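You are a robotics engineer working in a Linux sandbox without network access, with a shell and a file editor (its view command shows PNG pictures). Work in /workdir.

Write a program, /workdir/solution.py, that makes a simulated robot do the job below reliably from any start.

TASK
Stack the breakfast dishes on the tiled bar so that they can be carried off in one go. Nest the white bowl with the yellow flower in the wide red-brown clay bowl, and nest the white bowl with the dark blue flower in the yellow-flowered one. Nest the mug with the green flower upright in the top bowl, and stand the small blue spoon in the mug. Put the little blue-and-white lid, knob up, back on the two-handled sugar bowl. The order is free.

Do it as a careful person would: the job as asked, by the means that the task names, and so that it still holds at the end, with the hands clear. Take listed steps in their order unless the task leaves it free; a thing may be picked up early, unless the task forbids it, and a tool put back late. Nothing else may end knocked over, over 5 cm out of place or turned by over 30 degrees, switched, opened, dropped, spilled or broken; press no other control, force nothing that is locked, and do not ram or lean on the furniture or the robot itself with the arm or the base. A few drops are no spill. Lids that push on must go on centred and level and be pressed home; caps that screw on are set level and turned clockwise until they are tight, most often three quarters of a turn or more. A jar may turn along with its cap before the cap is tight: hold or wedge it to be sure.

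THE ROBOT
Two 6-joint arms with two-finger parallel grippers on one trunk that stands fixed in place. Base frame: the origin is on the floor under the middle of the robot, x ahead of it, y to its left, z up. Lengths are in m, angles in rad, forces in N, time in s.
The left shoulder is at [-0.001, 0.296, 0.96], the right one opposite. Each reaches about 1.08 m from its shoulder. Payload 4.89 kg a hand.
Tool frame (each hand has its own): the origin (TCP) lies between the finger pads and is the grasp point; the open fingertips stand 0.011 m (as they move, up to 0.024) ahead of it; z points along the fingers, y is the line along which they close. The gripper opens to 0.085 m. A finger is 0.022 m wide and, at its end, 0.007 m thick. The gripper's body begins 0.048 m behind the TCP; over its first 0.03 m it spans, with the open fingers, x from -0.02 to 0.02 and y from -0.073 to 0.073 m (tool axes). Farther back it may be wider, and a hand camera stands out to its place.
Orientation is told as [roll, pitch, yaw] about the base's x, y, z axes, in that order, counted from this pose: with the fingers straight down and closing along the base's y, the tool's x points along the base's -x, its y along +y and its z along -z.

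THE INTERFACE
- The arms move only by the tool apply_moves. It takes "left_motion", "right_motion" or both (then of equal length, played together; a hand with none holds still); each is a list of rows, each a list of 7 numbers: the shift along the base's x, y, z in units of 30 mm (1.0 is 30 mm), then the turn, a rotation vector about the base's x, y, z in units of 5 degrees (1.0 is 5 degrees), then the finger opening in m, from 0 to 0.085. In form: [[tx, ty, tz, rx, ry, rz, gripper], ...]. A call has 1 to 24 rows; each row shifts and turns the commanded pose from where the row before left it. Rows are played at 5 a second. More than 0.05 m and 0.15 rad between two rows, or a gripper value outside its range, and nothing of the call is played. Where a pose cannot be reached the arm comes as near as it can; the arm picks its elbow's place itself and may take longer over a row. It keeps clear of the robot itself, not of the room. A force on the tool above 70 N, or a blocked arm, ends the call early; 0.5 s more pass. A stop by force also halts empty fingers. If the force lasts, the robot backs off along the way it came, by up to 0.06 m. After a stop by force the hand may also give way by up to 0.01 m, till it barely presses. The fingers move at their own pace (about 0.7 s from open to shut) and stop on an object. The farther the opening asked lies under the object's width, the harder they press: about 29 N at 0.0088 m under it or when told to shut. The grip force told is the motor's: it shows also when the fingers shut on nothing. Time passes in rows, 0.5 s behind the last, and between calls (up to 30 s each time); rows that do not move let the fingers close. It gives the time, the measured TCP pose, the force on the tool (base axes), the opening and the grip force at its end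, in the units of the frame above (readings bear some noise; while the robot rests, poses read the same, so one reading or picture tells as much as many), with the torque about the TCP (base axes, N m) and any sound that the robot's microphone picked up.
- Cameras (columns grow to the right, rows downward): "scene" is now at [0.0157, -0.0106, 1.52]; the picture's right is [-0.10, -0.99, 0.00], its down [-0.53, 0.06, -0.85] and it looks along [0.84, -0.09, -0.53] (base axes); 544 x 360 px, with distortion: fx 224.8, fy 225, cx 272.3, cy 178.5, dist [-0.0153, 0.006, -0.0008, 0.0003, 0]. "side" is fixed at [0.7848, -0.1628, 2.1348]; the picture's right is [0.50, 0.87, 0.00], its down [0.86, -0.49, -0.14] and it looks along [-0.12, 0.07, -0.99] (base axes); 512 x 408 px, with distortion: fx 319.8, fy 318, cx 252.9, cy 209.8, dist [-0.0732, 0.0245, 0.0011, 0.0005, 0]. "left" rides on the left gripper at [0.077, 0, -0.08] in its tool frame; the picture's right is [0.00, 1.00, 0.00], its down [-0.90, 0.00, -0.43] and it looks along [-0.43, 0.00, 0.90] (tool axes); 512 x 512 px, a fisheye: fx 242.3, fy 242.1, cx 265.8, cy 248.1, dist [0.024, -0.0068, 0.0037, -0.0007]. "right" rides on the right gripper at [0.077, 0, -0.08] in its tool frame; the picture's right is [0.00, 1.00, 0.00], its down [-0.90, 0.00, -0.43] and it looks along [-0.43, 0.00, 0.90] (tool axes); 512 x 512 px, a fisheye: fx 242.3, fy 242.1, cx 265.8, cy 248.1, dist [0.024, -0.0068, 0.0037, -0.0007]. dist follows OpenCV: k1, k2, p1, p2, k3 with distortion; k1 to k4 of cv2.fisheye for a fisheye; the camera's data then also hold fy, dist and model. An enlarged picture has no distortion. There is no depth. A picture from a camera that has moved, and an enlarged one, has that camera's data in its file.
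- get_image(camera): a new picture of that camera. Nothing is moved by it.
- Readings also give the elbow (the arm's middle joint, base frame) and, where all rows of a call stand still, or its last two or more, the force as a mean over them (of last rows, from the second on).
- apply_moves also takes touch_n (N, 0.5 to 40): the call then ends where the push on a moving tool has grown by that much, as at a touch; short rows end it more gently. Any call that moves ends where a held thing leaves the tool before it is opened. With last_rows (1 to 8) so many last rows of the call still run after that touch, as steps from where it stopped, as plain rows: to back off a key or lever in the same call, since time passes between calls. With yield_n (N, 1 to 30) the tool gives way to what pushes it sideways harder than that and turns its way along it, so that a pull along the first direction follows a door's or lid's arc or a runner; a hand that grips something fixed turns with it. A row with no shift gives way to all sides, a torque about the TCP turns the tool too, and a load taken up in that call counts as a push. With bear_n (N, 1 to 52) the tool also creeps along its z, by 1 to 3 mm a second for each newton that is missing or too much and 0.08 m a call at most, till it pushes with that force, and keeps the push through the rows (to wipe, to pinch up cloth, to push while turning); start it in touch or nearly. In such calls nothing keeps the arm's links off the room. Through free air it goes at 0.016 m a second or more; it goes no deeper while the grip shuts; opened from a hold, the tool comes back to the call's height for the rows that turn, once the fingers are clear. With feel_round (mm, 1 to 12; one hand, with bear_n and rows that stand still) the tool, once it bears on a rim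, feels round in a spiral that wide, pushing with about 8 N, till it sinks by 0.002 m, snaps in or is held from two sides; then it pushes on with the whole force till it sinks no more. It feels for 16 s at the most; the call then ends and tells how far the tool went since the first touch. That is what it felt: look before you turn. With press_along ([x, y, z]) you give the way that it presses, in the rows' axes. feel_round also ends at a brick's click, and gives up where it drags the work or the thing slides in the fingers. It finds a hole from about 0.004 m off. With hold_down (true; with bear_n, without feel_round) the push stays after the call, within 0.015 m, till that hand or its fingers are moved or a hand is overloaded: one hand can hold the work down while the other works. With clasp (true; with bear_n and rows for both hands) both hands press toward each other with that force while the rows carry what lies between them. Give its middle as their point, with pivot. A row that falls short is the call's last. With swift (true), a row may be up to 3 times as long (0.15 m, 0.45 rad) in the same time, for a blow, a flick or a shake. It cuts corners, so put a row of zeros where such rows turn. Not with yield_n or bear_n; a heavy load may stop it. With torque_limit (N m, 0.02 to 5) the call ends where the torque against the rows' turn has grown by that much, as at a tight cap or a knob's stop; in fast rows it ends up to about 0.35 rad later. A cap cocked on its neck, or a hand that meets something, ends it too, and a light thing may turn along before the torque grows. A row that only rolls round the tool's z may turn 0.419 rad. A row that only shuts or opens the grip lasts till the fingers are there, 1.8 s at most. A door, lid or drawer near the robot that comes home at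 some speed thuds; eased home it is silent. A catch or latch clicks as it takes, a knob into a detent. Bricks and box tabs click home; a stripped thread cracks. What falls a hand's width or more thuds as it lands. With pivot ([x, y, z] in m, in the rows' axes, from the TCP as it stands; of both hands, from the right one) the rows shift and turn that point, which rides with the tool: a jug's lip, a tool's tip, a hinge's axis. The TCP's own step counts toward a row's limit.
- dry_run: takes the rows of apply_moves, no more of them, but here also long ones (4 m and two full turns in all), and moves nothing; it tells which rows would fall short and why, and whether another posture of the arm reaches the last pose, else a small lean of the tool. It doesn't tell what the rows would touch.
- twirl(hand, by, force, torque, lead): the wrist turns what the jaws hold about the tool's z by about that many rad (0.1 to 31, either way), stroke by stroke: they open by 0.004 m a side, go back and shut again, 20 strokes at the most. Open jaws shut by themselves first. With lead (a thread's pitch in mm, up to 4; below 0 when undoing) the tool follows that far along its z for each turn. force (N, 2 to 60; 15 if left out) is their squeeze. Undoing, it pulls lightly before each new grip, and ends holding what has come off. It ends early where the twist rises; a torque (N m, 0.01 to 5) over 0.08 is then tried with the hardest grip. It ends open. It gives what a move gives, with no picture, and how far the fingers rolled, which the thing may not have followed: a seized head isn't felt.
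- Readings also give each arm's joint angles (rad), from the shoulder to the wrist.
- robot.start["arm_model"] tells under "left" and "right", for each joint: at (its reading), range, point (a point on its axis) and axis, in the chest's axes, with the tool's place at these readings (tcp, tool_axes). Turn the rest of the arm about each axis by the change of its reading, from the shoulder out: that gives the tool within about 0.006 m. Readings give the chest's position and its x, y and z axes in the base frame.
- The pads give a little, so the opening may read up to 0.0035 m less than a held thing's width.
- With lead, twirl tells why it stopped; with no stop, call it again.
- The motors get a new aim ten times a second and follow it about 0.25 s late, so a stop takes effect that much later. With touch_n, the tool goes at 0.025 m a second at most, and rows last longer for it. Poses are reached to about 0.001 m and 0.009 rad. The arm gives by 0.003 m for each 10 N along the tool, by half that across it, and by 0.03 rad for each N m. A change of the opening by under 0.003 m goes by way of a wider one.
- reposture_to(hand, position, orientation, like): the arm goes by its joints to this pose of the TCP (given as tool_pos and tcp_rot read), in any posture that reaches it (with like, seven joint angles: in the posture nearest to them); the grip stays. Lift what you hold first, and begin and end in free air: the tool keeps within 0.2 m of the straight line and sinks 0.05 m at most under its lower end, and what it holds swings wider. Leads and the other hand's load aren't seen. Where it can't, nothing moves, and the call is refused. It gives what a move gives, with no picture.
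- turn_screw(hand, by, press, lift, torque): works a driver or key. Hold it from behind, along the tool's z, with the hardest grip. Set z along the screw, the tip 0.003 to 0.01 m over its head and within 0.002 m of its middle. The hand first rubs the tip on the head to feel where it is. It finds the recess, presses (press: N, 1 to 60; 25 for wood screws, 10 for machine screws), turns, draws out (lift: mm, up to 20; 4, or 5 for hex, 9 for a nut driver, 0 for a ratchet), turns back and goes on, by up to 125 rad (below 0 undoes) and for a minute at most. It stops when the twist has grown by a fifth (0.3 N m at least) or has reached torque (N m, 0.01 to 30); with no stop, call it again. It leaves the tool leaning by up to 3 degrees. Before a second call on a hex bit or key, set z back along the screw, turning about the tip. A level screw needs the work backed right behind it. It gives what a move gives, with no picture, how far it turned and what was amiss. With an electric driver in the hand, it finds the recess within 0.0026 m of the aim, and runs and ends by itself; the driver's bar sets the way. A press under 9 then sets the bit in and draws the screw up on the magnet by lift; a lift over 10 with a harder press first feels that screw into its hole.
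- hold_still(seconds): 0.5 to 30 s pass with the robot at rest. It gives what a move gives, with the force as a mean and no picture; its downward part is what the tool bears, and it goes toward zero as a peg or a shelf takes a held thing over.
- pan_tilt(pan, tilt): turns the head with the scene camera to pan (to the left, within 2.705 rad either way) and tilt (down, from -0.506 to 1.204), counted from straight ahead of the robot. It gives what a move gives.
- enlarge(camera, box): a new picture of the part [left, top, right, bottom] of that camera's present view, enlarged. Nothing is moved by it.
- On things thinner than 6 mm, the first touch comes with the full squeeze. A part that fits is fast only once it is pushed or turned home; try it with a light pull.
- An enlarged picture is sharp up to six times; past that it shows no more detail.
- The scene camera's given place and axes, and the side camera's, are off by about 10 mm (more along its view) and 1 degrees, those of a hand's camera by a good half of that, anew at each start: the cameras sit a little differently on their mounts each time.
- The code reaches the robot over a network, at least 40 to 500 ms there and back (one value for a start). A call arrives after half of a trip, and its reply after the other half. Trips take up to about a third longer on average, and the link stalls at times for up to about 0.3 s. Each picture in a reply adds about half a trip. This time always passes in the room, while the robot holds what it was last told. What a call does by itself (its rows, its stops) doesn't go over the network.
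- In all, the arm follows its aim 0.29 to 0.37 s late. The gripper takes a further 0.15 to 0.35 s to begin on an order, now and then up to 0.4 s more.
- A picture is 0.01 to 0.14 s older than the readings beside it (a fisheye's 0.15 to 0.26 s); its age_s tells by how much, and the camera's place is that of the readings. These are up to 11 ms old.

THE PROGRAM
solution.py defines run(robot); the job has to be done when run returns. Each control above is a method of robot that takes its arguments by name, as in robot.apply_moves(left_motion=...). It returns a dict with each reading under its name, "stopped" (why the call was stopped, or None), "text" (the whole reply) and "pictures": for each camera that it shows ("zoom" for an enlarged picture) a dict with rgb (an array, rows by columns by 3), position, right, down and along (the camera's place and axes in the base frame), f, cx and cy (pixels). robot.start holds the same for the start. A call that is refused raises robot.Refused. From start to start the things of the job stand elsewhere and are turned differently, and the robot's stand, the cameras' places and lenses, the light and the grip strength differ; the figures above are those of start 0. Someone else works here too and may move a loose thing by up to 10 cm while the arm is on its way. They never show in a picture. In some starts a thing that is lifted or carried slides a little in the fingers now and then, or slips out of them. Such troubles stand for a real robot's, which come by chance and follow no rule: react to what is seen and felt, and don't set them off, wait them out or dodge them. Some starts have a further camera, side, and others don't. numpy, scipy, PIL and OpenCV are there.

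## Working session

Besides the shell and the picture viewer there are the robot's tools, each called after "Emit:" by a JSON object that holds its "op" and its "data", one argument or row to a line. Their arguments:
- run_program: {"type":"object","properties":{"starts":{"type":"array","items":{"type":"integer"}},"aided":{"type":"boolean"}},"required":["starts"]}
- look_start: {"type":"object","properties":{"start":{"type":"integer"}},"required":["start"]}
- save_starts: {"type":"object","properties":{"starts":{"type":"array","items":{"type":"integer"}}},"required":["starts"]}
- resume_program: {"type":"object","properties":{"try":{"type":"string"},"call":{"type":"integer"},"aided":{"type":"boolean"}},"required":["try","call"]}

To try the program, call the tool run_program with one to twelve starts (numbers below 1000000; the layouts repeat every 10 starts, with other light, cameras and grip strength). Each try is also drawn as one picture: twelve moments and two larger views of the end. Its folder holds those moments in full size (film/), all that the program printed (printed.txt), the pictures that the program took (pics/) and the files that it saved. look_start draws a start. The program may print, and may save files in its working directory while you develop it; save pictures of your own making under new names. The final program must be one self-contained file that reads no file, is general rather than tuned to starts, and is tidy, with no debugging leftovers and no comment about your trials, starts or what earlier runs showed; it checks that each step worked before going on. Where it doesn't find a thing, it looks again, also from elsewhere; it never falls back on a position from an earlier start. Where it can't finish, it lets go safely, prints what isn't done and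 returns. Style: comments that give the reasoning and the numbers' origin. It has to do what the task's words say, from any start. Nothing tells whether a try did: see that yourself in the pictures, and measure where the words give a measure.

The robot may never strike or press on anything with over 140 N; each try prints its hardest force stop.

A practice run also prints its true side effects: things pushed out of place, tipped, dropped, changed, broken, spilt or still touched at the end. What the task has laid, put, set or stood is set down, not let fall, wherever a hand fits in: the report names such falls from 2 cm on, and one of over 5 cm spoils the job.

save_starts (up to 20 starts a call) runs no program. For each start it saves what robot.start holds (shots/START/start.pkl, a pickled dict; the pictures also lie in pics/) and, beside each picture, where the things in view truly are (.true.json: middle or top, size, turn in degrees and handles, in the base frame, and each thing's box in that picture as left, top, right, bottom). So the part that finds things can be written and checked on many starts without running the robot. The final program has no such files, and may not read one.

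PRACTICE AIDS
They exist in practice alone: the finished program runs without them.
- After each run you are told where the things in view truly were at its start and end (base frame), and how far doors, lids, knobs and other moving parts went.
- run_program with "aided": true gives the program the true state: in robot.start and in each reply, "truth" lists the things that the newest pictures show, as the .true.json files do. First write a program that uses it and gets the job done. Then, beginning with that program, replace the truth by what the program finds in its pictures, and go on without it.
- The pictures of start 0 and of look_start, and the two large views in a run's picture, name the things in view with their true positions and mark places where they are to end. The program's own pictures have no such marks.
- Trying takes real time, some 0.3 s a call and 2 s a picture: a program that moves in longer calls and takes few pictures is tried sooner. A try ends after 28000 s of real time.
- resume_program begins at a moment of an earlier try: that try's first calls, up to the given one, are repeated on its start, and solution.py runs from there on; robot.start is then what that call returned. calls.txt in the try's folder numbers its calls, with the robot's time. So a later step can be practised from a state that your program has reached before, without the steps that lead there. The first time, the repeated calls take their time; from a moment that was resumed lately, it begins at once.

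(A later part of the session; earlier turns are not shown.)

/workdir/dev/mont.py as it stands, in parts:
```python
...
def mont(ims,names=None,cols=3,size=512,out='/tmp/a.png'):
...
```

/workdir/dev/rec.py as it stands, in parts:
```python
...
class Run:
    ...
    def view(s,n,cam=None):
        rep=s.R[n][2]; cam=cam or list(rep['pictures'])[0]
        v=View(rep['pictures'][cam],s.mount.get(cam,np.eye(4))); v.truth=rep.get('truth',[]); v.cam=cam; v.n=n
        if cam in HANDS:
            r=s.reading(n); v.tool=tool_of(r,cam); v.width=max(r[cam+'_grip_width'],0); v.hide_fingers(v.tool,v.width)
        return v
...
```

Emit:
{"op": "run_program", "data": {
  "starts": [30,31,32,33,34,35,36,37,38,39],
  "aided": true
}}

```text
start 30: the program ran to its end; ended at 254 s after 102 calls; force stops 0; side effects: talavera bowl is still touched; picture: runs/008_start30/film.png
truly, at the start (base frame, m): talavera bowl middle [0.583, -0.306, 0.969], turned 35.0 degrees; talavera bowl middle [0.972, -0.276, 0.969], turned -37.0 degrees; talavera mug middle [0.47, 0.207, 0.986], turned -172.0 degrees; enamel spoon middle [0.664, 0.338, 0.942], turned -129.0 degrees; talavera mug top [0.487, 0.209, 0.944], turned -172.0 degrees; sugar bowl lid middle [0.94, -0.026, 0.974], turned -15.0 degrees; sugar bowl middle [0.922, 0.153, 0.985], turned -34.0 degrees; clay bowl middle [0.598, -0.053, 0.965], turned 18.0 degrees
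truly, at the end (base frame, m): talavera bowl middle [0.599, -0.052, 0.983], turned 45.0 degrees; talavera bowl middle [0.6, -0.051, 1.166], turned -17.0 degrees; talavera mug middle [0.47, 0.207, 0.986], turned -172.0 degrees; enamel spoon middle [0.664, 0.338, 0.942], turned -129.0 degrees; talavera mug top [0.487, 0.209, 0.944], turned -172.0 degrees; sugar bowl lid middle [0.94, -0.026, 0.974], turned -15.0 degrees; sugar bowl middle [0.922, 0.153, 0.985], turned -34.0 degrees; clay bowl middle [0.598, -0.053, 0.965], turned 18.0 degrees
the blue-flowered bowl would not go into the yellow-flowered bowl

start 31: the program ran to its end; ended at 326 s after 133 calls; force stops 0; side effects: enamel spoon is still touched; picture: runs/008_start31/film.png
truly, at the start (base frame, m): talavera bowl middle [0.514, -0.31, 0.969], turned 178.0 degrees; talavera bowl middle [0.923, -0.308, 0.969], turned -117.0 degrees; talavera mug middle [0.659, 0.197, 0.986], turned 26.0 degrees; enamel spoon middle [0.552, 0.242, 0.942], turned 83.0 degrees; talavera mug top [0.643, 0.19, 0.944], turned 26.0 degrees; sugar bowl lid middle [0.905, -0.069, 0.974], turned -66.0 degrees; sugar bowl middle [0.994, 0.22, 0.985], turned 90.0 degrees; clay bowl middle [0.543, -0.029, 0.965], turned 17.0 degrees
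truly, at the end (base frame, m): talavera bowl middle [0.542, -0.028, 0.983], turned -172.0 degrees; talavera bowl middle [0.544, -0.027, 0.998], turned -87.0 degrees; talavera mug middle [0.561, -0.024, 1.031], turned 9.0 degrees; enamel spoon middle [0.557, -0.036, 1.174], turned 139.0 degrees; talavera mug top [0.544, -0.027, 0.989], turned 9.0 degrees; sugar bowl lid middle [0.993, 0.22, 1.058], turned -46.0 degrees; sugar bowl middle [0.994, 0.22, 0.985], turned 90.0 degrees; clay bowl middle [0.543, -0.029, 0.965], turned 17.0 degrees
the spoon does not show in the fingers

start 32: the program ran to its end; ended at 388 s after 143 calls; force stops 0; side effects: enamel spoon is still touched; picture: runs/008_start32/film.png
truly, at the start (base frame, m): talavera bowl middle [0.507, -0.23, 0.969], turned -59.0 degrees; talavera bowl middle [0.962, -0.083, 0.969], turned -95.0 degrees; talavera mug middle [0.464, 0.529, 0.986], turned 123.0 degrees; enamel spoon middle [0.507, 0.696, 0.942], turned 114.0 degrees; talavera mug top [0.473, 0.514, 0.944], turned 123.0 degrees; sugar bowl lid middle [0.733, 0.017, 0.974], turned 123.0 degrees; sugar bowl middle [0.973, 0.247, 0.985], turned 85.0 degrees; clay bowl middle [0.464, 0.099, 0.965], turned 0.0 degrees
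truly, at the end (base frame, m): talavera bowl middle [0.463, 0.099, 0.983], turned -59.0 degrees; talavera bowl middle [0.461, 0.1, 0.998], turned -66.0 degrees; talavera mug middle [0.467, 0.117, 1.031], turned 73.0 degrees; enamel spoon middle [0.455, 0.096, 1.17], turned 49.0 degrees; talavera mug top [0.461, 0.1, 0.989], turned 73.0 degrees; sugar bowl lid middle [0.973, 0.246, 1.058], turned 143.0 degrees; sugar bowl middle [0.973, 0.247, 0.985], turned 85.0 degrees; clay bowl middle [0.464, 0.099, 0.965], turned 0.0 degrees
The mug has moved by 7 cm.
the spoon does not show in the fingers

start 33: the program ran to its end; ended at 316 s after 124 calls; force stops 0; side effects: none; picture: runs/008_start33/film.png
truly, at the start (base frame, m): talavera bowl middle [0.625, -0.32, 0.969], turned -5.0 degrees; talavera bowl middle [1.04, -0.299, 0.969], turned 51.0 degrees; talavera mug middle [0.688, 0.18, 0.986], turned -45.0 degrees; enamel spoon middle [0.588, 0.431, 0.942], turned 176.0 degrees; talavera mug top [0.676, 0.192, 0.944], turned -45.0 degrees; sugar bowl lid middle [0.931, -0.096, 0.974], turned -102.0 degrees; sugar bowl middle [0.973, 0.194, 0.985], turned 167.0 degrees; clay bowl middle [0.664, -0.113, 0.965], turned -83.0 degrees
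truly, at the end (base frame, m): talavera bowl middle [0.663, -0.113, 0.983], turned 3.0 degrees; talavera bowl middle [0.665, -0.113, 0.998], turned 71.0 degrees; talavera mug middle [0.674, -0.128, 1.031], turned -63.0 degrees; enamel spoon middle [0.598, 0.43, 0.942], turned 176.0 degrees; talavera mug top [0.665, -0.112, 0.989], turned -63.0 degrees; sugar bowl lid middle [0.972, 0.194, 1.058], turned -42.0 degrees; sugar bowl middle [0.973, 0.194, 0.985], turned 167.0 degrees; ceramic elephant middle [0.817, 0.453, 1.041], turned -66.0 degrees; vase middle [0.819, 0.623, 1.036], turned -90.0 degrees; silk orchid middle [0.803, 0.73, 1.267], turned -90.0 degrees
the left hand was stopped: stopped in row 1 (left hand): the held thing left the tool; the commanded pose is now the measured one

start 34: the program ran to its end; ended at 315 s after 122 calls; force stops 0; side effects: none; picture: runs/008_start34/film.png
truly, at the start (base frame, m): talavera bowl middle [0.533, -0.268, 0.969], turned -125.0 degrees; talavera bowl middle [0.839, -0.201, 0.969], turned 94.0 degrees; talavera mug middle [0.563, 0.283, 0.986], turned 35.0 degrees; enamel spoon middle [0.523, 0.51, 0.942], turned -76.0 degrees; talavera mug top [0.549, 0.273, 0.944], turned 35.0 degrees; sugar bowl lid middle [0.804, -0.005, 0.974], turned -98.0 degrees; sugar bowl middle [0.897, 0.159, 0.985], turned -142.0 degrees; clay bowl middle [0.506, -0.02, 0.965], turned -90.0 degrees
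truly, at the end (base frame, m): talavera bowl middle [0.505, -0.02, 0.983], turned -105.0 degrees; talavera bowl middle [0.505, -0.02, 0.998], turned 114.0 degrees; talavera mug middle [0.521, -0.02, 1.032], turned 0.0 degrees; enamel spoon middle [0.523, 0.512, 0.942], turned -77.0 degrees; talavera mug top [0.504, -0.022, 0.99], turned 0.0 degrees; sugar bowl lid middle [0.896, 0.159, 1.058], turned -78.0 degrees; sugar bowl middle [0.897, 0.159, 0.985], turned -142.0 degrees; ceramic elephant middle [0.722, 0.553, 1.041], turned -66.0 degrees; vase middle [0.759, 0.783, 1.036], turned -90.0 degrees; silk orchid middle [0.743, 0.891, 1.267], turned -90.0 degrees
The yellow-flowered bowl has moved by 7 cm.
the left hand was stopped: stopped in row 8 (left hand): the held thing left the tool; the commanded pose is now the measured one

start 35: the program ran to its end; ended at 321 s after 132 calls; force stops 0; side effects: enamel spoon is still touched; picture: runs/008_start35/film.png
truly, at the start (base frame, m): talavera bowl middle [0.638, -0.335, 0.969], turned 97.0 degrees; talavera bowl middle [0.958, -0.366, 0.969], turned -159.0 degrees; talavera mug middle [0.447, 0.32, 0.986], turned -169.0 degrees; enamel spoon middle [0.632, 0.292, 0.942], turned -136.0 degrees; talavera mug top [0.464, 0.323, 0.944], turned -169.0 degrees; sugar bowl lid middle [0.851, -0.161, 0.974], turned 122.0 degrees; sugar bowl middle [0.936, 0.116, 0.985], turned -51.0 degrees; clay bowl middle [0.588, -0.115, 0.965], turned -105.0 degrees
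truly, at the end (base frame, m): talavera bowl middle [0.588, -0.113, 0.983], turned 118.0 degrees; talavera bowl middle [0.589, -0.113, 0.998], turned -139.0 degrees; talavera mug middle [0.575, -0.105, 1.032], turned 152.0 degrees; enamel spoon middle [0.72, -0.108, 1.265], turned 151.0 degrees; talavera mug top [0.592, -0.111, 0.991], turned 152.0 degrees; sugar bowl lid middle [0.935, 0.117, 1.058], turned 141.0 degrees; sugar bowl middle [0.936, 0.116, 0.985], turned -51.0 degrees; clay bowl middle [0.588, -0.115, 0.965], turned -105.0 degrees
The mug has moved by 12 cm.
the mug is not where it was

start 36: the program crashed; ended at 347 s after 130 calls; force stops 0; side effects: none; picture: runs/008_start36/film.png
truly, at the start (base frame, m): talavera bowl middle [0.614, -0.274, 0.969], turned -98.0 degrees; talavera bowl middle [0.819, -0.217, 0.969], turned 13.0 degrees; talavera mug middle [0.473, 0.281, 0.986], turned 152.0 degrees; enamel spoon middle [0.63, 0.297, 0.942], turned -88.0 degrees; talavera mug top [0.488, 0.273, 0.944], turned 152.0 degrees; sugar bowl lid middle [0.827, -0.002, 0.974], turned 171.0 degrees; sugar bowl middle [0.97, 0.138, 0.985], turned 97.0 degrees; clay bowl middle [0.563, -0.023, 0.965], turned -4.0 degrees
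truly, at the end (base frame, m): talavera bowl middle [0.562, -0.024, 0.983], turned -78.0 degrees; talavera bowl middle [0.561, -0.023, 0.998], turned 42.0 degrees; talavera mug middle [0.552, -0.009, 1.031], turned 123.0 degrees; enamel spoon middle [0.554, -0.032, 1.078], turned 133.0 degrees; talavera mug top [0.561, -0.023, 0.989], turned 123.0 degrees; sugar bowl lid middle [0.97, 0.138, 1.058], turned -179.0 degrees; sugar bowl middle [0.97, 0.138, 0.985], turned 97.0 degrees; clay bowl middle [0.563, -0.023, 0.965], turned -4.0 degrees
the spoon does not show in the fingers
Traceback (most recent call last):
  File "solution.py", line 1192, in run
    job.place(target)
    ~~~~~~~~~^^^^^^^^
  File "solution.py", line 1151, in place
    self.check_grip(view)
    ~~~~~~~~~~~~~~~^^^^^^
  File "solution.py", line 1021, in check_grip
    raise Setback(f"the {WORDS[name]} does not show in the fingers")
<run_path>.Setback: the spoon does not show in the fingers

During handling of the above exception, another exception occurred:

Traceback (most recent call last):
  File "solution.py", line 1264, in run
    _run(_Robot(robot))
    ~~~~^^^^^^^^^^^^^^^
  File "solution.py", line 1201, in run
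    job.arms.slide(hand, raised(job.arms.pose(hand), 0.1))
    ~~~~~~~~~~~~~~^^^^^^^^^^^^^^^^^^^^^^^^^^^^^^^^^^^^^^^^
  File "solution.py", line 856, in slide
    return self.follow(hand, np.array([self.pose(hand), goal]), stride, touch)
           ~~~~~~~~~~~^^^^^^^^^^^^^^^^^^^^^^^^^^^^^^^^^^^^^^^^^^^^^^^^^^^^^^^^
  File "solution.py", line 849, in follow
    raise Setback(f"the {hand} hand was stopped: {stop}")
<run_path>.Setback: the left hand was stopped: stopped in row 6 (left hand): the held thing left the tool; the commanded pose is now the measured one

start 37: the program ran to its end; ended at 333 s after 136 calls; force stops 0; side effects: enamel spoon is still touched; picture: runs/008_start37/film.png
truly, at the start (base frame, m): talavera bowl middle [0.614, -0.355, 0.969], turned -128.0 degrees; talavera bowl middle [0.907, -0.256, 0.969], turned -47.0 degrees; talavera mug middle [0.465, 0.274, 0.986], turned 98.0 degrees; enamel spoon middle [0.47, 0.499, 0.942], turned 42.0 degrees; talavera mug top [0.467, 0.257, 0.944], turned 98.0 degrees; sugar bowl lid middle [0.894, -0.052, 0.974], turned 11.0 degrees; sugar bowl middle [0.949, 0.131, 0.985], turned 173.0 degrees; clay bowl middle [0.514, -0.092, 0.965], turned 80.0 degrees
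truly, at the end (base frame, m): talavera bowl middle [0.513, -0.092, 0.983], turned -98.0 degrees; talavera bowl middle [0.51, -0.091, 0.998], turned -28.0 degrees; talavera mug middle [0.516, -0.075, 1.031], turned 67.0 degrees; enamel spoon middle [0.522, -0.101, 1.166], turned 146.0 degrees; talavera mug top [0.51, -0.092, 0.989], turned 67.0 degrees; sugar bowl lid middle [0.948, 0.131, 1.058], turned 31.0 degrees; sugar bowl middle [0.949, 0.131, 0.985], turned 173.0 degrees; clay bowl middle [0.514, -0.092, 0.965], turned 80.0 degrees
the spoon does not show in the fingers

start 38: the program ran to its end; ended at 337 s after 130 calls; force stops 0; side effects: enamel spoon is still touched; picture: runs/008_start38/film.png
truly, at the start (base frame, m): talavera bowl middle [0.539, -0.295, 0.969], turned -12.0 degrees; talavera bowl middle [0.792, -0.294, 0.969], turned -16.0 degrees; talavera mug middle [0.426, 0.112, 0.986], turned 96.0 degrees; enamel spoon middle [0.553, 0.155, 0.942], turned -121.0 degrees; talavera mug top [0.428, 0.095, 0.944], turned 96.0 degrees; sugar bowl lid middle [0.679, -0.108, 0.974], turned 133.0 degrees; sugar bowl middle [0.962, 0.261, 0.985], turned 179.0 degrees; clay bowl middle [0.445, -0.089, 0.965], turned 91.0 degrees
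truly, at the end (base frame, m): talavera bowl middle [0.446, -0.089, 0.983], turned -2.0 degrees; talavera bowl middle [0.447, -0.087, 0.998], turned 25.0 degrees; talavera mug middle [0.447, -0.07, 1.032], turned 90.0 degrees; enamel spoon middle [0.462, -0.094, 1.17], turned 141.0 degrees; talavera mug top [0.448, -0.086, 0.989], turned 90.0 degrees; sugar bowl lid middle [0.962, 0.261, 1.058], turned 172.0 degrees; sugar bowl middle [0.962, 0.261, 0.985], turned 179.0 degrees; clay bowl middle [0.445, -0.089, 0.965], turned 91.0 degrees
the spoon does not show in the fingers

start 39: the program did not end by itself; ended at 65 s after 26 calls; force stops 0; side effects: none; picture: runs/008_start39/film.png
truly, at the start (base frame, m): talavera bowl middle [0.5, -0.34, 0.969], turned 75.0 degrees; talavera bowl middle [0.965, -0.309, 0.969], turned -40.0 degrees; talavera mug middle [0.541, 0.131, 0.986], turned -94.0 degrees; enamel spoon middle [0.415, 0.508, 0.942], turned -55.0 degrees; talavera mug top [0.542, 0.148, 0.944], turned -94.0 degrees; sugar bowl lid middle [0.833, -0.103, 0.974], turned 106.0 degrees; sugar bowl middle [0.816, 0.162, 0.985], turned 40.0 degrees; clay bowl middle [0.464, -0.113, 0.965], turned -88.0 degrees
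truly, at the end (base frame, m): talavera bowl middle [0.5, -0.34, 0.969], turned 75.0 degrees; talavera bowl middle [0.965, -0.309, 0.969], turned -40.0 degrees; talavera mug middle [0.541, 0.131, 0.986], turned -94.0 degrees; enamel spoon middle [0.415, 0.508, 0.942], turned -55.0 degrees; talavera mug top [0.542, 0.148, 0.944], turned -94.0 degrees; sugar bowl lid middle [0.833, -0.103, 0.974], turned 106.0 degrees; sugar bowl middle [0.816, 0.162, 0.985], turned 40.0 degrees; clay bowl middle [0.464, -0.113, 0.965], turned -88.0 degrees
```

```bash
cd /workdir/runs; echo == 39; tail -12 008_start39/trace.txt | cut -c1-200; cat 008_start39/printed.txt; tail -3 008_start39/calls.txt; ls -la 008_start39; echo == 30; grep -A200 "fit sight blue" 008_start30/trace.txt | grep -v "fit search" | cut -c1-190 | head -50
```

```text
== 39
[ 14  32.6] left 20 rows  [0.3008, 0.4216, 1.3005] F [-0.25, 0.52, 0.04] T [-0.01, 0.02, 0.0] w 0.0851 0.1  
[ 16  33.9] mount [ 3.3 -6.8  7.3 -2.9  0.1  0.2] 0.37
[ 17  50.0] right 19 rows  [0.5469, -0.2023, 1.2243] F [0.59, 0.28, -0.29] T [-0.02, 0.02, -0.01] w 0.0851 0.0  
[ 19  55.0] right 19 rows  [0.7618, -0.2022, 1.2191] F [0.27, -0.04, 0.14] T [-0.01, 0.01, 0.01] w 0.0851 0.1  
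[ 21  57.9] right 8 rows  [0.5989, -0.148, 1.1727] F [-0.85, 0.38, -0.76] T [0.0, 0.0, -0.01] w 0.0851 0.0  
[ 23  61.3] right 11 rows  [0.6009, -0.2012, 1.1979] F [0.31, -0.24, 0.02] T [-0.01, -0.01, -0.04] w 0.0851 0.0  
[ 25  65.0] right 12 rows  [0.4984, -0.1993, 1.1993] F [0.19, 0.09, -0.15] T [-0.02, 0.01, 0.01] w 0.0851 0.1  
[ 26  65.0] mount [ 3.8  0.9  6.4 -1.8 -2.7  1.7] 0.26
[ 26  65.0] ornaments 85 [0.66 0.3 ] [[0.79 0.7  0.15 1.17 1.49]]
[ 26  65.0]   fit search clay 0.81 at [ 0.4643 -0.1133  0.94  ] tilt 0.0 ERR [ 0.3 -0.3  0. ] truetilt 0
[ 26  65.0]   fit search yellow 0.75 at [ 0.4999 -0.3404  0.94  ] tilt 0.0 ERR [-0.1 -0.4  0. ] truetilt 0
[ 26  65.0]   fit search blue 0.65 at [ 0.9635 -0.3086  0.94  ] tilt 0.0 ERR [-1.5  0.4  0. ] truetilt 0
24 61.5 s get_image
25 65.0 s apply_moves
26 65.1 s get_image
total 13452
drwxr-xr-x  4 agent agent     4096 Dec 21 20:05 .
drwxr-xr-x 28 agent agent     4096 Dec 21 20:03 ..
-rw-r--r--  1 agent agent      531 Jan  1  1970 calls.txt
drwxr-xr-x  2 agent agent     4096 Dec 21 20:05 film
-rw-r--r--  1 agent agent  1569915 Jan  1  1970 film.png
-rw-r--r--  1 agent agent        0 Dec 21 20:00 fits.pkl
drwxr-xr-x  2 agent agent     4096 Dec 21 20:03 pics
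-rw-r--r--  1 agent agent        0 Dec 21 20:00 printed.txt
-rw-r--r--  1 agent agent 12109661 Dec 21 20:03 record.pkl
-rw-r--r--  1 agent agent    64128 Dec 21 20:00 solution.py
-rw-r--r--  1 agent agent     1930 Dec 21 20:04 trace.txt
== 30
[ 50 150.2]   fit sight blue 0.78 at [ 0.9711 -0.2759  0.94  ] tilt 0.0 ERR [-0.9  0.1  0. ] truetilt 0
[ 51 154.3] right 8 rows  [0.8601, -0.2758, 1.03] F [-0.21, -0.25, 0.19] T [0.01, 0.0, -0.03] w 0.036 0.1  
[ 52 155.7] right 3 rows  [0.8575, -0.2754, 1.0311] F [0.09, 0.1, 0.27] T [0.02, -0.03, -0.03] w 0.036 0.2  
[ 53 158.8] right 11 rows 2.5 [0.8867, -0.2764, 1.0005] F [0.22, 0.03, -0.36] T [0.0, -0.03, 0.04] w 0.036 0.0  
[ 54 158.8]   fit sight blue 0.76 at [ 0.9703 -0.2761  0.94  ] tilt 0.0 ERR [-1.7 -0.1  0. ] truetilt 0
[ 55 160.8] right 3 rows  [0.8854, -0.2757, 1.0018] F [-0.15, -0.16, 0.0] T [0.02, -0.02, -0.01] w 0.036 0.1  
[ 56 162.9] right 3 rows  [0.8852, -0.2761, 1.003] F [0.35, -0.06, 1.65] T [0.15, -0.16, -0.04] w 0.0039 20.7  
[ 57 165.3] right 8 rows  [0.886, -0.2756, 1.0414] F [0.17, -0.06, -2.83] T [-0.01, 0.28, -0.02] w 0.0043 21.0  
[ 58 165.3]   fit check_grip blue 0.86 at [ 0.9655 -0.2736  0.979 ] tilt 6.1 ERR [-3.1 -0.8  2.8] truetilt 5
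[ 59 171.8] right 20 rows  [0.5205, -0.0797, 1.0958] F [-0.72, 0.68, -2.93] T [-0.09, 0.23, 0.01] w 0.0043 21.3  
[ 60 171.8]   fit check_grip blue 0.88 at [ 0.5991 -0.0535  1.0371] tilt 0.2 ERR [-2.9 -2.4  2.1] truetilt 2
[ 60 171.8]   fit sight yellow 0.86 at [ 0.5987 -0.0521  0.9537] tilt 0.2 ERR [-0.3  0.1 -0.3] truetilt 0
[ 61 174.5] right 3 rows  [0.5203, -0.0776, 1.0953] F [-0.23, 0.06, -2.9] T [-0.06, 0.21, 0.02] w 0.0043 20.8  
[ 62 177.9] right 13 rows 2 [0.5199, -0.0807, 1.0412] F [0.12, 0.23, -3.11] T [-0.07, 0.24, 0.0] w 0.0043 21.2  
[ 63 177.9]   fit check_grip blue 0.87 at [ 0.5986 -0.0543  0.9822] tilt 0.3 ERR [-2.3 -2.2  2.2] truetilt 2
[ 63 177.9]   fit sight yellow 0.21 at [ 0.6059 -0.0434  0.9566] tilt 6.9 ERR [9.4 6.1 2.4] truetilt 0
[ 64 180.1] right 3 rows  [0.5193, -0.0777, 1.0387] F [0.08, 0.15, -3.08] T [-0.09, 0.23, 0.02] w 0.0043 21.2  
[ 65 181.8] right 15 rows 2 [0.5197, -0.0777, 1.0345] F [-0.1, 0.3, -2.7] T [-0.09, 0.24, 0.03] w 0.0043 21.4 stopped in row 5 (right hand): the force on the tool changed by as much as was a
[ 66 184.7] right 10 rows  [0.5202, -0.0781, 1.0952] F [-0.11, -0.05, -2.97] T [-0.11, 0.27, 0.02] w 0.0043 21.0  
[ 67 187.2] right 5 rows  [0.5194, -0.0775, 1.0958] F [-0.14, -0.29, -3.16] T [-0.09, 0.23, -0.06] w 0.0043 20.7  
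[ 68 187.2]   fit check_grip blue 0.89 at [ 0.5973 -0.0501  1.0348] tilt 1.0 ERR [-2.2 -1.   1.8] truetilt 1
[ 68 187.2]   fit sight yellow 0.86 at [ 0.5984 -0.0518  0.9537] tilt 0.2 ERR [-0.6  0.3 -0.3] truetilt 0
[ 69 190.2] right 3 rows  [0.519, -0.0788, 1.0961] F [0.0, -0.15, -3.13] T [-0.07, 0.22, -0.01] w 0.0048 21.6  
[ 70 193.6] right 13 rows 2 [0.5193, -0.0801, 1.0423] F [-0.16, 0.27, -2.82] T [-0.1, 0.26, 0.02] w 0.0048 21.7  
[ 71 193.6]   fit check_grip blue 0.88 at [ 0.5986 -0.0525  0.982 ] tilt 0.6 ERR [-1.1 -1.6  1. ] truetilt 1
[ 71 193.6]   fit sight yellow 0.27 at [ 0.5973 -0.0552  0.9503] tilt 3.3 ERR [-1.2 -1.6 -3.7] truetilt 0
[ 72 196.1] right 3 rows  [0.5181, -0.0794, 1.0387] F [0.12, -0.26, -3.17] T [-0.06, 0.23, -0.01] w 0.0048 21.3  
[ 73 197.9] right 15 rows 2 [0.5187, -0.08, 1.0344] F [-0.3, -0.1, -2.6] T [-0.08, 0.23, 0.0] w 0.0048 21.5 stopped in row 6 (right hand): the force on the tool changed by as much as was ask
[ 74 200.7] right 10 rows  [0.5184, -0.0793, 1.0956] F [0.25, 0.0, -2.8] T [-0.11, 0.24, -0.01] w 0.0048 21.5  
[ 75 203.3] right 5 rows  [0.5175, -0.0779, 1.0963] F [-0.03, -0.09, -2.92] T [-0.09, 0.26, 0.0] w 0.0048 21.2  
[ 76 203.3]   fit check_grip blue 0.87 at [ 0.5976 -0.0519  1.0363] tilt 0.2 ERR [-1.3 -1.9  1.3] truetilt 2
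[ 76 203.3]   fit sight yellow 0.86 at [ 0.5986 -0.0521  0.9533] tilt 0.2 ERR [-0.3 -0.  -0.7] truetilt 0
[ 77 208.2] right 13 rows 2 [0.5198, -0.0781, 1.0431] F [0.21, 0.07, -2.82] T [-0.08, 0.23, 0.0] w 0.0048 21.0  
[ 78 208.2]   fit check_grip blue 0.88 at [ 0.6002 -0.0522  0.9832] tilt 0.2 ERR [-1.9 -1.2  1.2] truetilt 2
[ 78 208.2]   fit sight yellow 0.31 at [ 0.597  -0.0552  0.9514] tilt 2.9 ERR [-1.4 -1.8 -2.6] truetilt 0
[ 79 210.6] right 3 rows  [0.5192, -0.0788, 1.039] F [0.25, 0.08, -3.15] T [-0.1, 0.25, 0.0] w 0.0048 21.2  
[ 80 212.6] right 15 rows 2 [0.5177, -0.0775, 1.0344] F [0.4, 0.3, -1.4] T [-0.06, 0.2, 0.02] w 0.0048 21.6 stopped in row 6 (right hand): the force on the tool changed by as much as was ask
[ 81 215.4] right 10 rows  [0.5188, -0.0773, 1.0959] F [-0.12, 0.08, -3.09] T [-0.09, 0.23, 0.03] w 0.0048 21.8  
[ 82 218.0] right 5 rows  [0.5169, -0.0782, 1.0973] F [0.04, -0.13, -2.81] T [-0.08, 0.26, -0.02] w 0.0048 21.4  
[ 83 218.0]   fit check_grip blue 0.89 at [ 0.5966 -0.0523  1.0366] tilt 0.2 ERR [-2.3 -1.3  1.6] truetilt 1
[ 83 218.0]   fit sight yellow 0.86 at [ 0.5987 -0.0521  0.9536] tilt 0.2 ERR [-0.3  0.  -0.4] truetilt 0
[ 84 221.0] right 3 rows  [0.5189, -0.0777, 1.0966] F [0.09, 0.03, -2.95] T [-0.08, 0.22, -0.02] w 0.0048 21.3  
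[ 85 224.4] right 13 rows 2 [0.5187, -0.0792, 1.0428] F [0.01, 0.15, -2.99] T [-0.08, 0.22, -0.02] w 0.0048 21.8  
[ 86 224.4]   fit check_grip blue 0.89 at [ 0.599  -0.0531  0.9832] tilt 0.6 ERR [-2.3 -1.2  1.2] truetilt 2
[ 86 224.4]   fit sight yellow 0.30 at [ 0.5963 -0.0559  0.9514] tilt 3.1 ERR [-2.3 -2.4 -2.7] truetilt 0
[ 87 226.9] right 3 rows  [0.5199, -0.0778, 1.0401] F [-0.03, 0.46, -3.01] T [-0.07, 0.25, 0.01] w 0.0048 21.7  
[ 88 228.8] right 15 rows 2 [0.5198, -0.0776, 1.0348] F [-0.1, -0.7, -2.5] T [-0.09, 0.25, 0.01] w 0.0048 21.2 stopped in row 6 (right hand): the force on the tool changed by as much as was 
[ 89 231.6] right 10 rows  [0.52, -0.0773, 1.0964] F [0.53, -0.09, -3.15] T [-0.04, 0.25, -0.05] w 0.0048 21.4  
[ 90 234.5] right 5 rows  [0.5182, -0.0779, 1.097] F [-0.09, 0.28, -3.17] T [-0.06, 0.22, -0.01] w 0.0048 21.6  
[ 91 234.5]   fit check_grip blue 0.89 at [ 0.5976 -0.0514  1.0364] tilt 0.3 ERR [-2.5 -1.3  1.4] truetilt 1
```

```bash
cd /workdir/runs && for s in 33 34 36 35; do echo == $s; grep -A200 "fit sight spoon" 008_start$s/trace.txt | grep -v "fit search spoon" | cut -c1-190 | head -32; done; grep cpu 008*/trace.txt; for s in 31 32 37 38; do grep "check_grip spoon" 008_start$s/trace.txt; done
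```

```text
== 33
[109 291.2]   fit sight spoon 0.90 at [0.5875 0.4314 0.94  ] tilt 0.0 ERR [-0.5  0.4  0. ] truetilt 0
[110 294.5] left 7 rows  [0.6388, 0.4283, 1.0051] F [0.17, 0.25, 0.22] T [0.01, -0.01, -0.01] w 0.0262 0.1  
[111 296.1] left 3 rows  [0.6388, 0.4277, 1.0033] F [-0.12, -0.22, 0.15] T [0.01, -0.02, 0.0] w 0.0262 0.1  
[112 298.8] left 9 rows 2.5 [0.6397, 0.4289, 0.9673] F [-0.01, 0.03, -0.22] T [-0.01, 0.03, -0.02] w 0.0262 0.0  
[113 298.8]   fit sight spoon 0.85 at [0.5874 0.4312 0.94  ] tilt 0.0 ERR [-0.6  0.2  0. ] truetilt 0
[114 300.8] left 3 rows  [0.6389, 0.4278, 0.9686] F [0.04, -0.01, -0.26] T [0.02, 0.02, 0.02] w 0.0262 0.1  
[115 302.9] left 14 rows 2 [0.6389, 0.4266, 0.9639] F [0.3, -0.5, -0.1] T [-0.01, 0.0, -0.01] w 0.0262 0.2 stopped in row 7 (left hand): the force on the tool changed by as much as was asked
[116 304.8] left 3 rows  [0.6389, 0.4267, 0.9643] F [-0.06, 0.65, 0.82] T [0.0, 0.0, 0.0] w 0.0107 42.2  
[117 307.3] left 8 rows  [0.6384, 0.4271, 1.0042] F [0.01, -0.14, 0.14] T [-0.02, -0.02, -0.01] w 0.0 33.7  
[118 307.3]   fit check_grip spoon 0.89 at [0.5958 0.4306 0.9575] tilt 15.7 ERR [-2.7  0.7 17.4] truetilt 0
[119 309.6] left 15 rows  [0.6385, 0.4273, 1.0038] F [0.0, 0.8, 0.1] T [-0.02, 0.02, 0.03] w 0.0 34.3 stopped in row 1 (left hand): the held thing left the tool; the commanded pose is now th
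[119 309.6] PRINT the left hand was stopped: stopped in row 1 (left hand): the held thing left the tool; the commanded pose is now the measured one
[123 315.0] left 11 rows  [0.6382, 0.427, 1.1036] F [-0.45, 0.14, 0.28] T [0.03, -0.03, 0.0] w 0.0 33.7  
[124 315.0] cpu 144
== 34
[110 293.9]   fit sight spoon 0.91 at [0.5232 0.5093 0.94  ] tilt 0.0 ERR [ 0.2 -0.7  0. ] truetilt 0
[111 297.6] left 8 rows  [0.5107, 0.5651, 1.0049] F [-0.2, -0.03, -0.22] T [-0.03, 0.0, 0.02] w 0.0259 0.1  
[112 299.1] left 3 rows  [0.5091, 0.566, 1.0037] F [0.11, 0.07, 0.04] T [0.02, 0.02, 0.0] w 0.0259 0.0  
[113 301.8] left 9 rows 2.5 [0.512, 0.5554, 0.97] F [0.16, -0.11, -0.12] T [-0.01, 0.01, -0.01] w 0.0259 0.0  
[114 301.8]   fit sight spoon 0.88 at [0.523  0.5093 0.94  ] tilt 0.0 ERR [ 0.  -0.7  0. ] truetilt 0
[115 304.4] left 13 rows 2 [0.5118, 0.5552, 0.966] F [0.5, -0.2, 0.1] T [-0.03, -0.02, -0.01] w 0.0259 0.2 stopped in row 7 (left hand): the force on the tool changed by as much as was asked
[116 306.4] left 3 rows  [0.5119, 0.5552, 0.9664] F [0.41, 0.17, 0.88] T [-0.02, -0.01, -0.02] w 0.0099 39.0  
[117 309.0] left 8 rows  [0.5116, 0.5558, 1.0062] F [-0.49, -0.54, -0.12] T [0.0, -0.02, 0.03] w 0.0002 31.3 stopped in row 8 (left hand): the held thing left the tool; the commanded pose is
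[117 309.0] PRINT the left hand was stopped: stopped in row 8 (left hand): the held thing left the tool; the commanded pose is now the measured one
[121 314.2] left 11 rows  [0.5108, 0.5562, 1.1062] F [0.22, -0.23, 0.27] T [-0.03, 0.0, 0.0] w 0.0002 31.5  
[122 314.2] cpu 146
== 36
[111 303.3]   fit sight spoon 0.90 at [0.6296 0.2958 0.94  ] tilt 0.0 ERR [-0.4 -1.2  0. ] truetilt 0
[112 306.9] left 8 rows  [0.6211, 0.3672, 1.0013] F [0.05, -0.01, 0.11] T [0.01, -0.04, -0.01] w 0.0259 0.1  
[113 308.4] left 3 rows  [0.6221, 0.3674, 1.0004] F [0.22, 0.05, -0.12] T [0.0, -0.01, -0.01] w 0.0259 0.0  
[114 311.3] left 10 rows 2.5 [0.6273, 0.3491, 0.9709] F [-0.12, -0.2, 0.23] T [-0.01, 0.0, 0.0] w 0.0259 0.0  
[115 311.3]   fit sight spoon 0.85 at [0.6296 0.2958 0.94  ] tilt 0.0 ERR [-0.4 -1.2  0. ] truetilt 0
[116 314.3] left 13 rows 2 [0.6272, 0.3492, 0.966] F [-0.6, 0.2, 0.2] T [0.0, -0.02, -0.02] w 0.0259 0.2 stopped in row 8 (left hand): the force on the tool changed by as much as was asked; 
[117 316.2] left 3 rows  [0.6274, 0.3486, 0.9669] F [0.02, 0.3, 1.63] T [-0.01, -0.02, -0.06] w 0.0104 28.9  
[118 318.6] left 8 rows  [0.6268, 0.3493, 1.0064] F [0.13, -0.15, -0.12] T [-0.01, 0.0, 0.0] w 0.0104 28.5  
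[119 318.6]   fit check_grip spoon 0.91 at [0.634  0.2965 0.9805] tilt 3.0 ERR [-0.1 -1.6  1.5] truetilt 0
[120 324.4] left 17 rows  [0.602, 0.1781, 1.2255] F [0.09, 0.15, -0.49] T [0.01, 0.03, 0.0] w 0.0101 29.1  
[121 328.4] left 16 rows  [0.5727, -0.0278, 1.2249] F [-0.13, 0.01, -0.19] T [0.01, 0.04, -0.02] w 0.0101 28.2  
[122 328.4]   fit check_grip spoon 0.75 at [ 0.5725 -0.0273  1.1626] tilt 82.9 ERR [-1.5  0.1 -4.2] truetilt 64
[122 328.4]   fit sight mug 0.51 at [ 0.5621 -0.0239  0.9861] tilt 0.7 ERR [ 1.1 -1.   1.1] truetilt 1
[122 328.4]   fit search mug 0.50 at [ 0.5613 -0.0245  0.9859] tilt 0.0 ERR [ 0.3 -1.5  0.9] truetilt 1
[123 335.5] left 20 rows  [0.5899, -0.0276, 1.2246] F [0.01, -0.05, -0.11] T [-0.01, 0.0, 0.02] w 0.0101 28.5  
[124 337.0] left 3 rows  [0.5919, -0.0278, 1.2256] F [0.19, 0.02, -0.27] T [-0.01, -0.04, -0.01] w 0.0101 28.7  
[125 342.3] left 22 rows 2 [0.592, -0.028, 1.1275] F [0.06, 0.0, 0.1] T [-0.01, -0.01, 0.02] w 0.0101 28.6  
[126 342.3]   fit check_grip spoon 0.51 at [ 0.5744 -0.0315  1.0643] tilt 58.2 ERR [ 11.8  -3.  -26.7] truetilt 19
[126 342.3] PRINT the spoon does not show in the fingers
[130 347.2] left 11 rows  [0.5919, -0.0278, 1.1684] F [0.5, -0.1, -0.1] T [0.03, 0.03, 0.03] w 0.0001 23.5 stopped in row 6 (left hand): the held thing left the tool; the commanded pose is n
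[130 347.2] cpu 144
== 35
[114 285.6]   fit sight spoon 0.92 at [0.6312 0.2915 0.94  ] tilt 0.0 ERR [-0.8 -0.5  0. ] truetilt 0
[115 288.6] left 7 rows  [0.6686, 0.3281, 1.0057] F [0.14, -0.02, -0.02] T [0.03, -0.02, -0.03] w 0.026 0.1  
[116 290.0] left 3 rows  [0.6683, 0.3282, 1.0026] F [-0.09, 0.01, 0.2] T [0.0, -0.03, 0.01] w 0.026 0.1  
[117 292.6] left 9 rows 2.5 [0.6682, 0.3279, 0.9686] F [-0.03, 0.23, 0.04] T [0.01, 0.01, 0.02] w 0.026 0.0  
[118 292.6]   fit sight spoon 0.89 at [0.6309 0.2914 0.94  ] tilt 0.0 ERR [-1.1 -0.6  0. ] truetilt 0
[119 295.1] left 14 rows 2 [0.6687, 0.327, 0.9639] F [-0.3, -0.2, 0.1] T [0.02, 0.01, 0.02] w 0.026 0.1 stopped in row 8 (left hand): the force on the tool changed by as much as was asked; t
[120 297.0] left 3 rows  [0.6688, 0.3268, 0.9643] F [0.24, -0.41, 0.78] T [0.03, -0.02, -0.01] w 0.0108 36.0  
[121 299.4] left 8 rows  [0.6684, 0.3281, 1.0042] F [-0.14, 0.09, -0.09] T [-0.02, 0.01, -0.01] w 0.0108 35.6  
[122 299.4]   fit check_grip spoon 0.91 at [0.6238 0.3001 0.9796] tilt 1.3 ERR [-1.2  0.  -0.4] truetilt 1
[123 304.9] left 18 rows  [0.635, 0.1163, 1.225] F [0.08, -0.45, -0.17] T [-0.03, -0.03, 0.0] w 0.0108 36.2  
[124 309.3] left 18 rows  [0.5984, -0.128, 1.225] F [-0.18, -0.15, 0.36] T [0.0, 0.04, -0.03] w 0.0108 35.8  
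[125 309.3]   fit check_grip spoon 0.70 at [ 0.5981 -0.1278  1.1708] tilt 62.4 ERR [-0.4 -0.1  2.7] truetilt 65
[125 309.3]   fit sight mug 0.26 at [ 0.5946 -0.1096  0.9892] tilt 5.6 ERR [2.2 1.2 2.1] truetilt 4
[125 309.3]   fit search mug 0.40 at [ 0.7126 -0.1061  0.9873] tilt 0.0 ERR [120.6   4.9   0.3] truetilt 4
[125 309.3] PRINT The mug has moved by 12 cm.
[126 315.1] left 13 rows  [0.7215, -0.1063, 1.2211] F [0.58, 0.44, 0.09] T [0.0, -0.02, -0.01] w 0.0108 35.4  
[127 315.1]   fit check_grip spoon 0.72 at [ 0.7228 -0.1103  1.1631] tilt 70.0 ERR [ 0.2 -0.3 -1.2] truetilt 67
[127 315.1]   fit sight mug 0.12 at [ 0.7048 -0.1147  0.9873] tilt 1.4 ERR [112.8  -3.6   0.3] truetilt 4
[127 315.1] PRINT the mug is not where it was
[131 321.2] left 11 rows  [0.7209, -0.1058, 1.321] F [-0.09, 0.03, 0.12] T [-0.01, 0.01, 0.02] w 0.0108 35.7  
[132 321.2] cpu 143
008_start30/trace.txt:[102 254.1] cpu 129
008_start31/trace.txt:[133 325.5] cpu 146
008_start32/trace.txt:[143 386.9] cpu 154
008_start33/trace.txt:[124 315.0] cpu 144
008_start34/trace.txt:[122 314.2] cpu 146
008_start35/trace.txt:[132 321.2] cpu 143
008_start36/trace.txt:[130 347.2] cpu 144
008_start37/trace.txt:[136 333.2] cpu 154
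008_start38/trace.txt:[130 336.4] cpu 152
[122 301.1]   fit check_grip spoon 0.91 at [0.5521 0.2438 0.9796] tilt 2.3 ERR [0.  1.9 0.6] truetilt 0
[125 309.3]   fit check_grip spoon 0.71 at [ 0.5484 -0.0281  1.1598] tilt 75.2 ERR [-5.1  5.2 -6.7] truetilt 63
[128 320.3]   fit check_grip spoon 0.53 at [ 0.5655 -0.0441  1.0632] tilt 76.5 ERR [ 5.9 -5.1 -9.3] truetilt 53
[132 360.6]   fit check_grip spoon 0.90 at [0.5061 0.6986 0.9779] tilt 1.0 ERR [-0.9  1.6 -0.1] truetilt 0
[135 370.1]   fit check_grip spoon 0.65 at [0.4576 0.0947 1.1657] tilt 66.6 ERR [ 0.8  1.1 -1.6] truetilt 64
[138 380.0]   fit check_grip spoon 0.35 at [0.4575 0.1048 1.0654] tilt 56.6 ERR [ 3.8  9.8 -3.5] truetilt 63
[125 308.8]   fit check_grip spoon 0.85 at [0.4721 0.5004 0.975 ] tilt 1.5 ERR [ 2.1  1.4 -5. ] truetilt 0
[128 318.6]   fit check_grip spoon 0.71 at [ 0.5184 -0.1     1.1689] tilt 66.2 ERR [-0.2  0.9  1.7] truetilt 67
[131 328.2]   fit check_grip spoon 0.30 at [ 0.5302 -0.1035  1.0581] tilt 79.7 ERR [ 6.3 -3.  -8.5] truetilt 66
[119 311.1]   fit check_grip spoon 0.89 at [0.5523 0.1528 0.9798] tilt 2.1 ERR [ 0.3 -2.3 -0.2] truetilt 0
[122 320.6]   fit check_grip spoon 0.74 at [ 0.4643 -0.0934  1.1716] tilt 68.5 ERR [ 1.9 -1.2 -1.7] truetilt 65
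[125 330.5]   fit check_grip spoon 0.36 at [ 0.4762 -0.1039  1.0603] tilt 87.9 ERR [ 11.8  -8.5 -10.6] truetilt 62
```

```bash
cd /workdir && free -m; cat /sys/fs/cgroup/memory.max /sys/fs/cgroup/memory.peak /sys/fs/cgroup/memory.events 2>/dev/null; nproc; cat > /tmp/s.py <<'EOF'
import sys; sys.path.insert(0,'/workdir/dev')
from rec import *
ims=[];names=[]
for s,ns in (('33',(113,118)),('35',(122,125)),('36',(122,126)),('37',(128,131)),('38',(125,))):
    r=Run(s)
    for n in ns: ims.append(np.clip(r.view(n).rgb*1.3,0,255).astype(np.uint8)); names.append(f'{s} {n}')
mont(ims,names,size=480)
EOF
python /tmp/s.py
```

```text
               total        used        free      shared  buff/cache   available
Mem:            3987         331        3359          13         517        3656
Swap:              0           0           0
2
```

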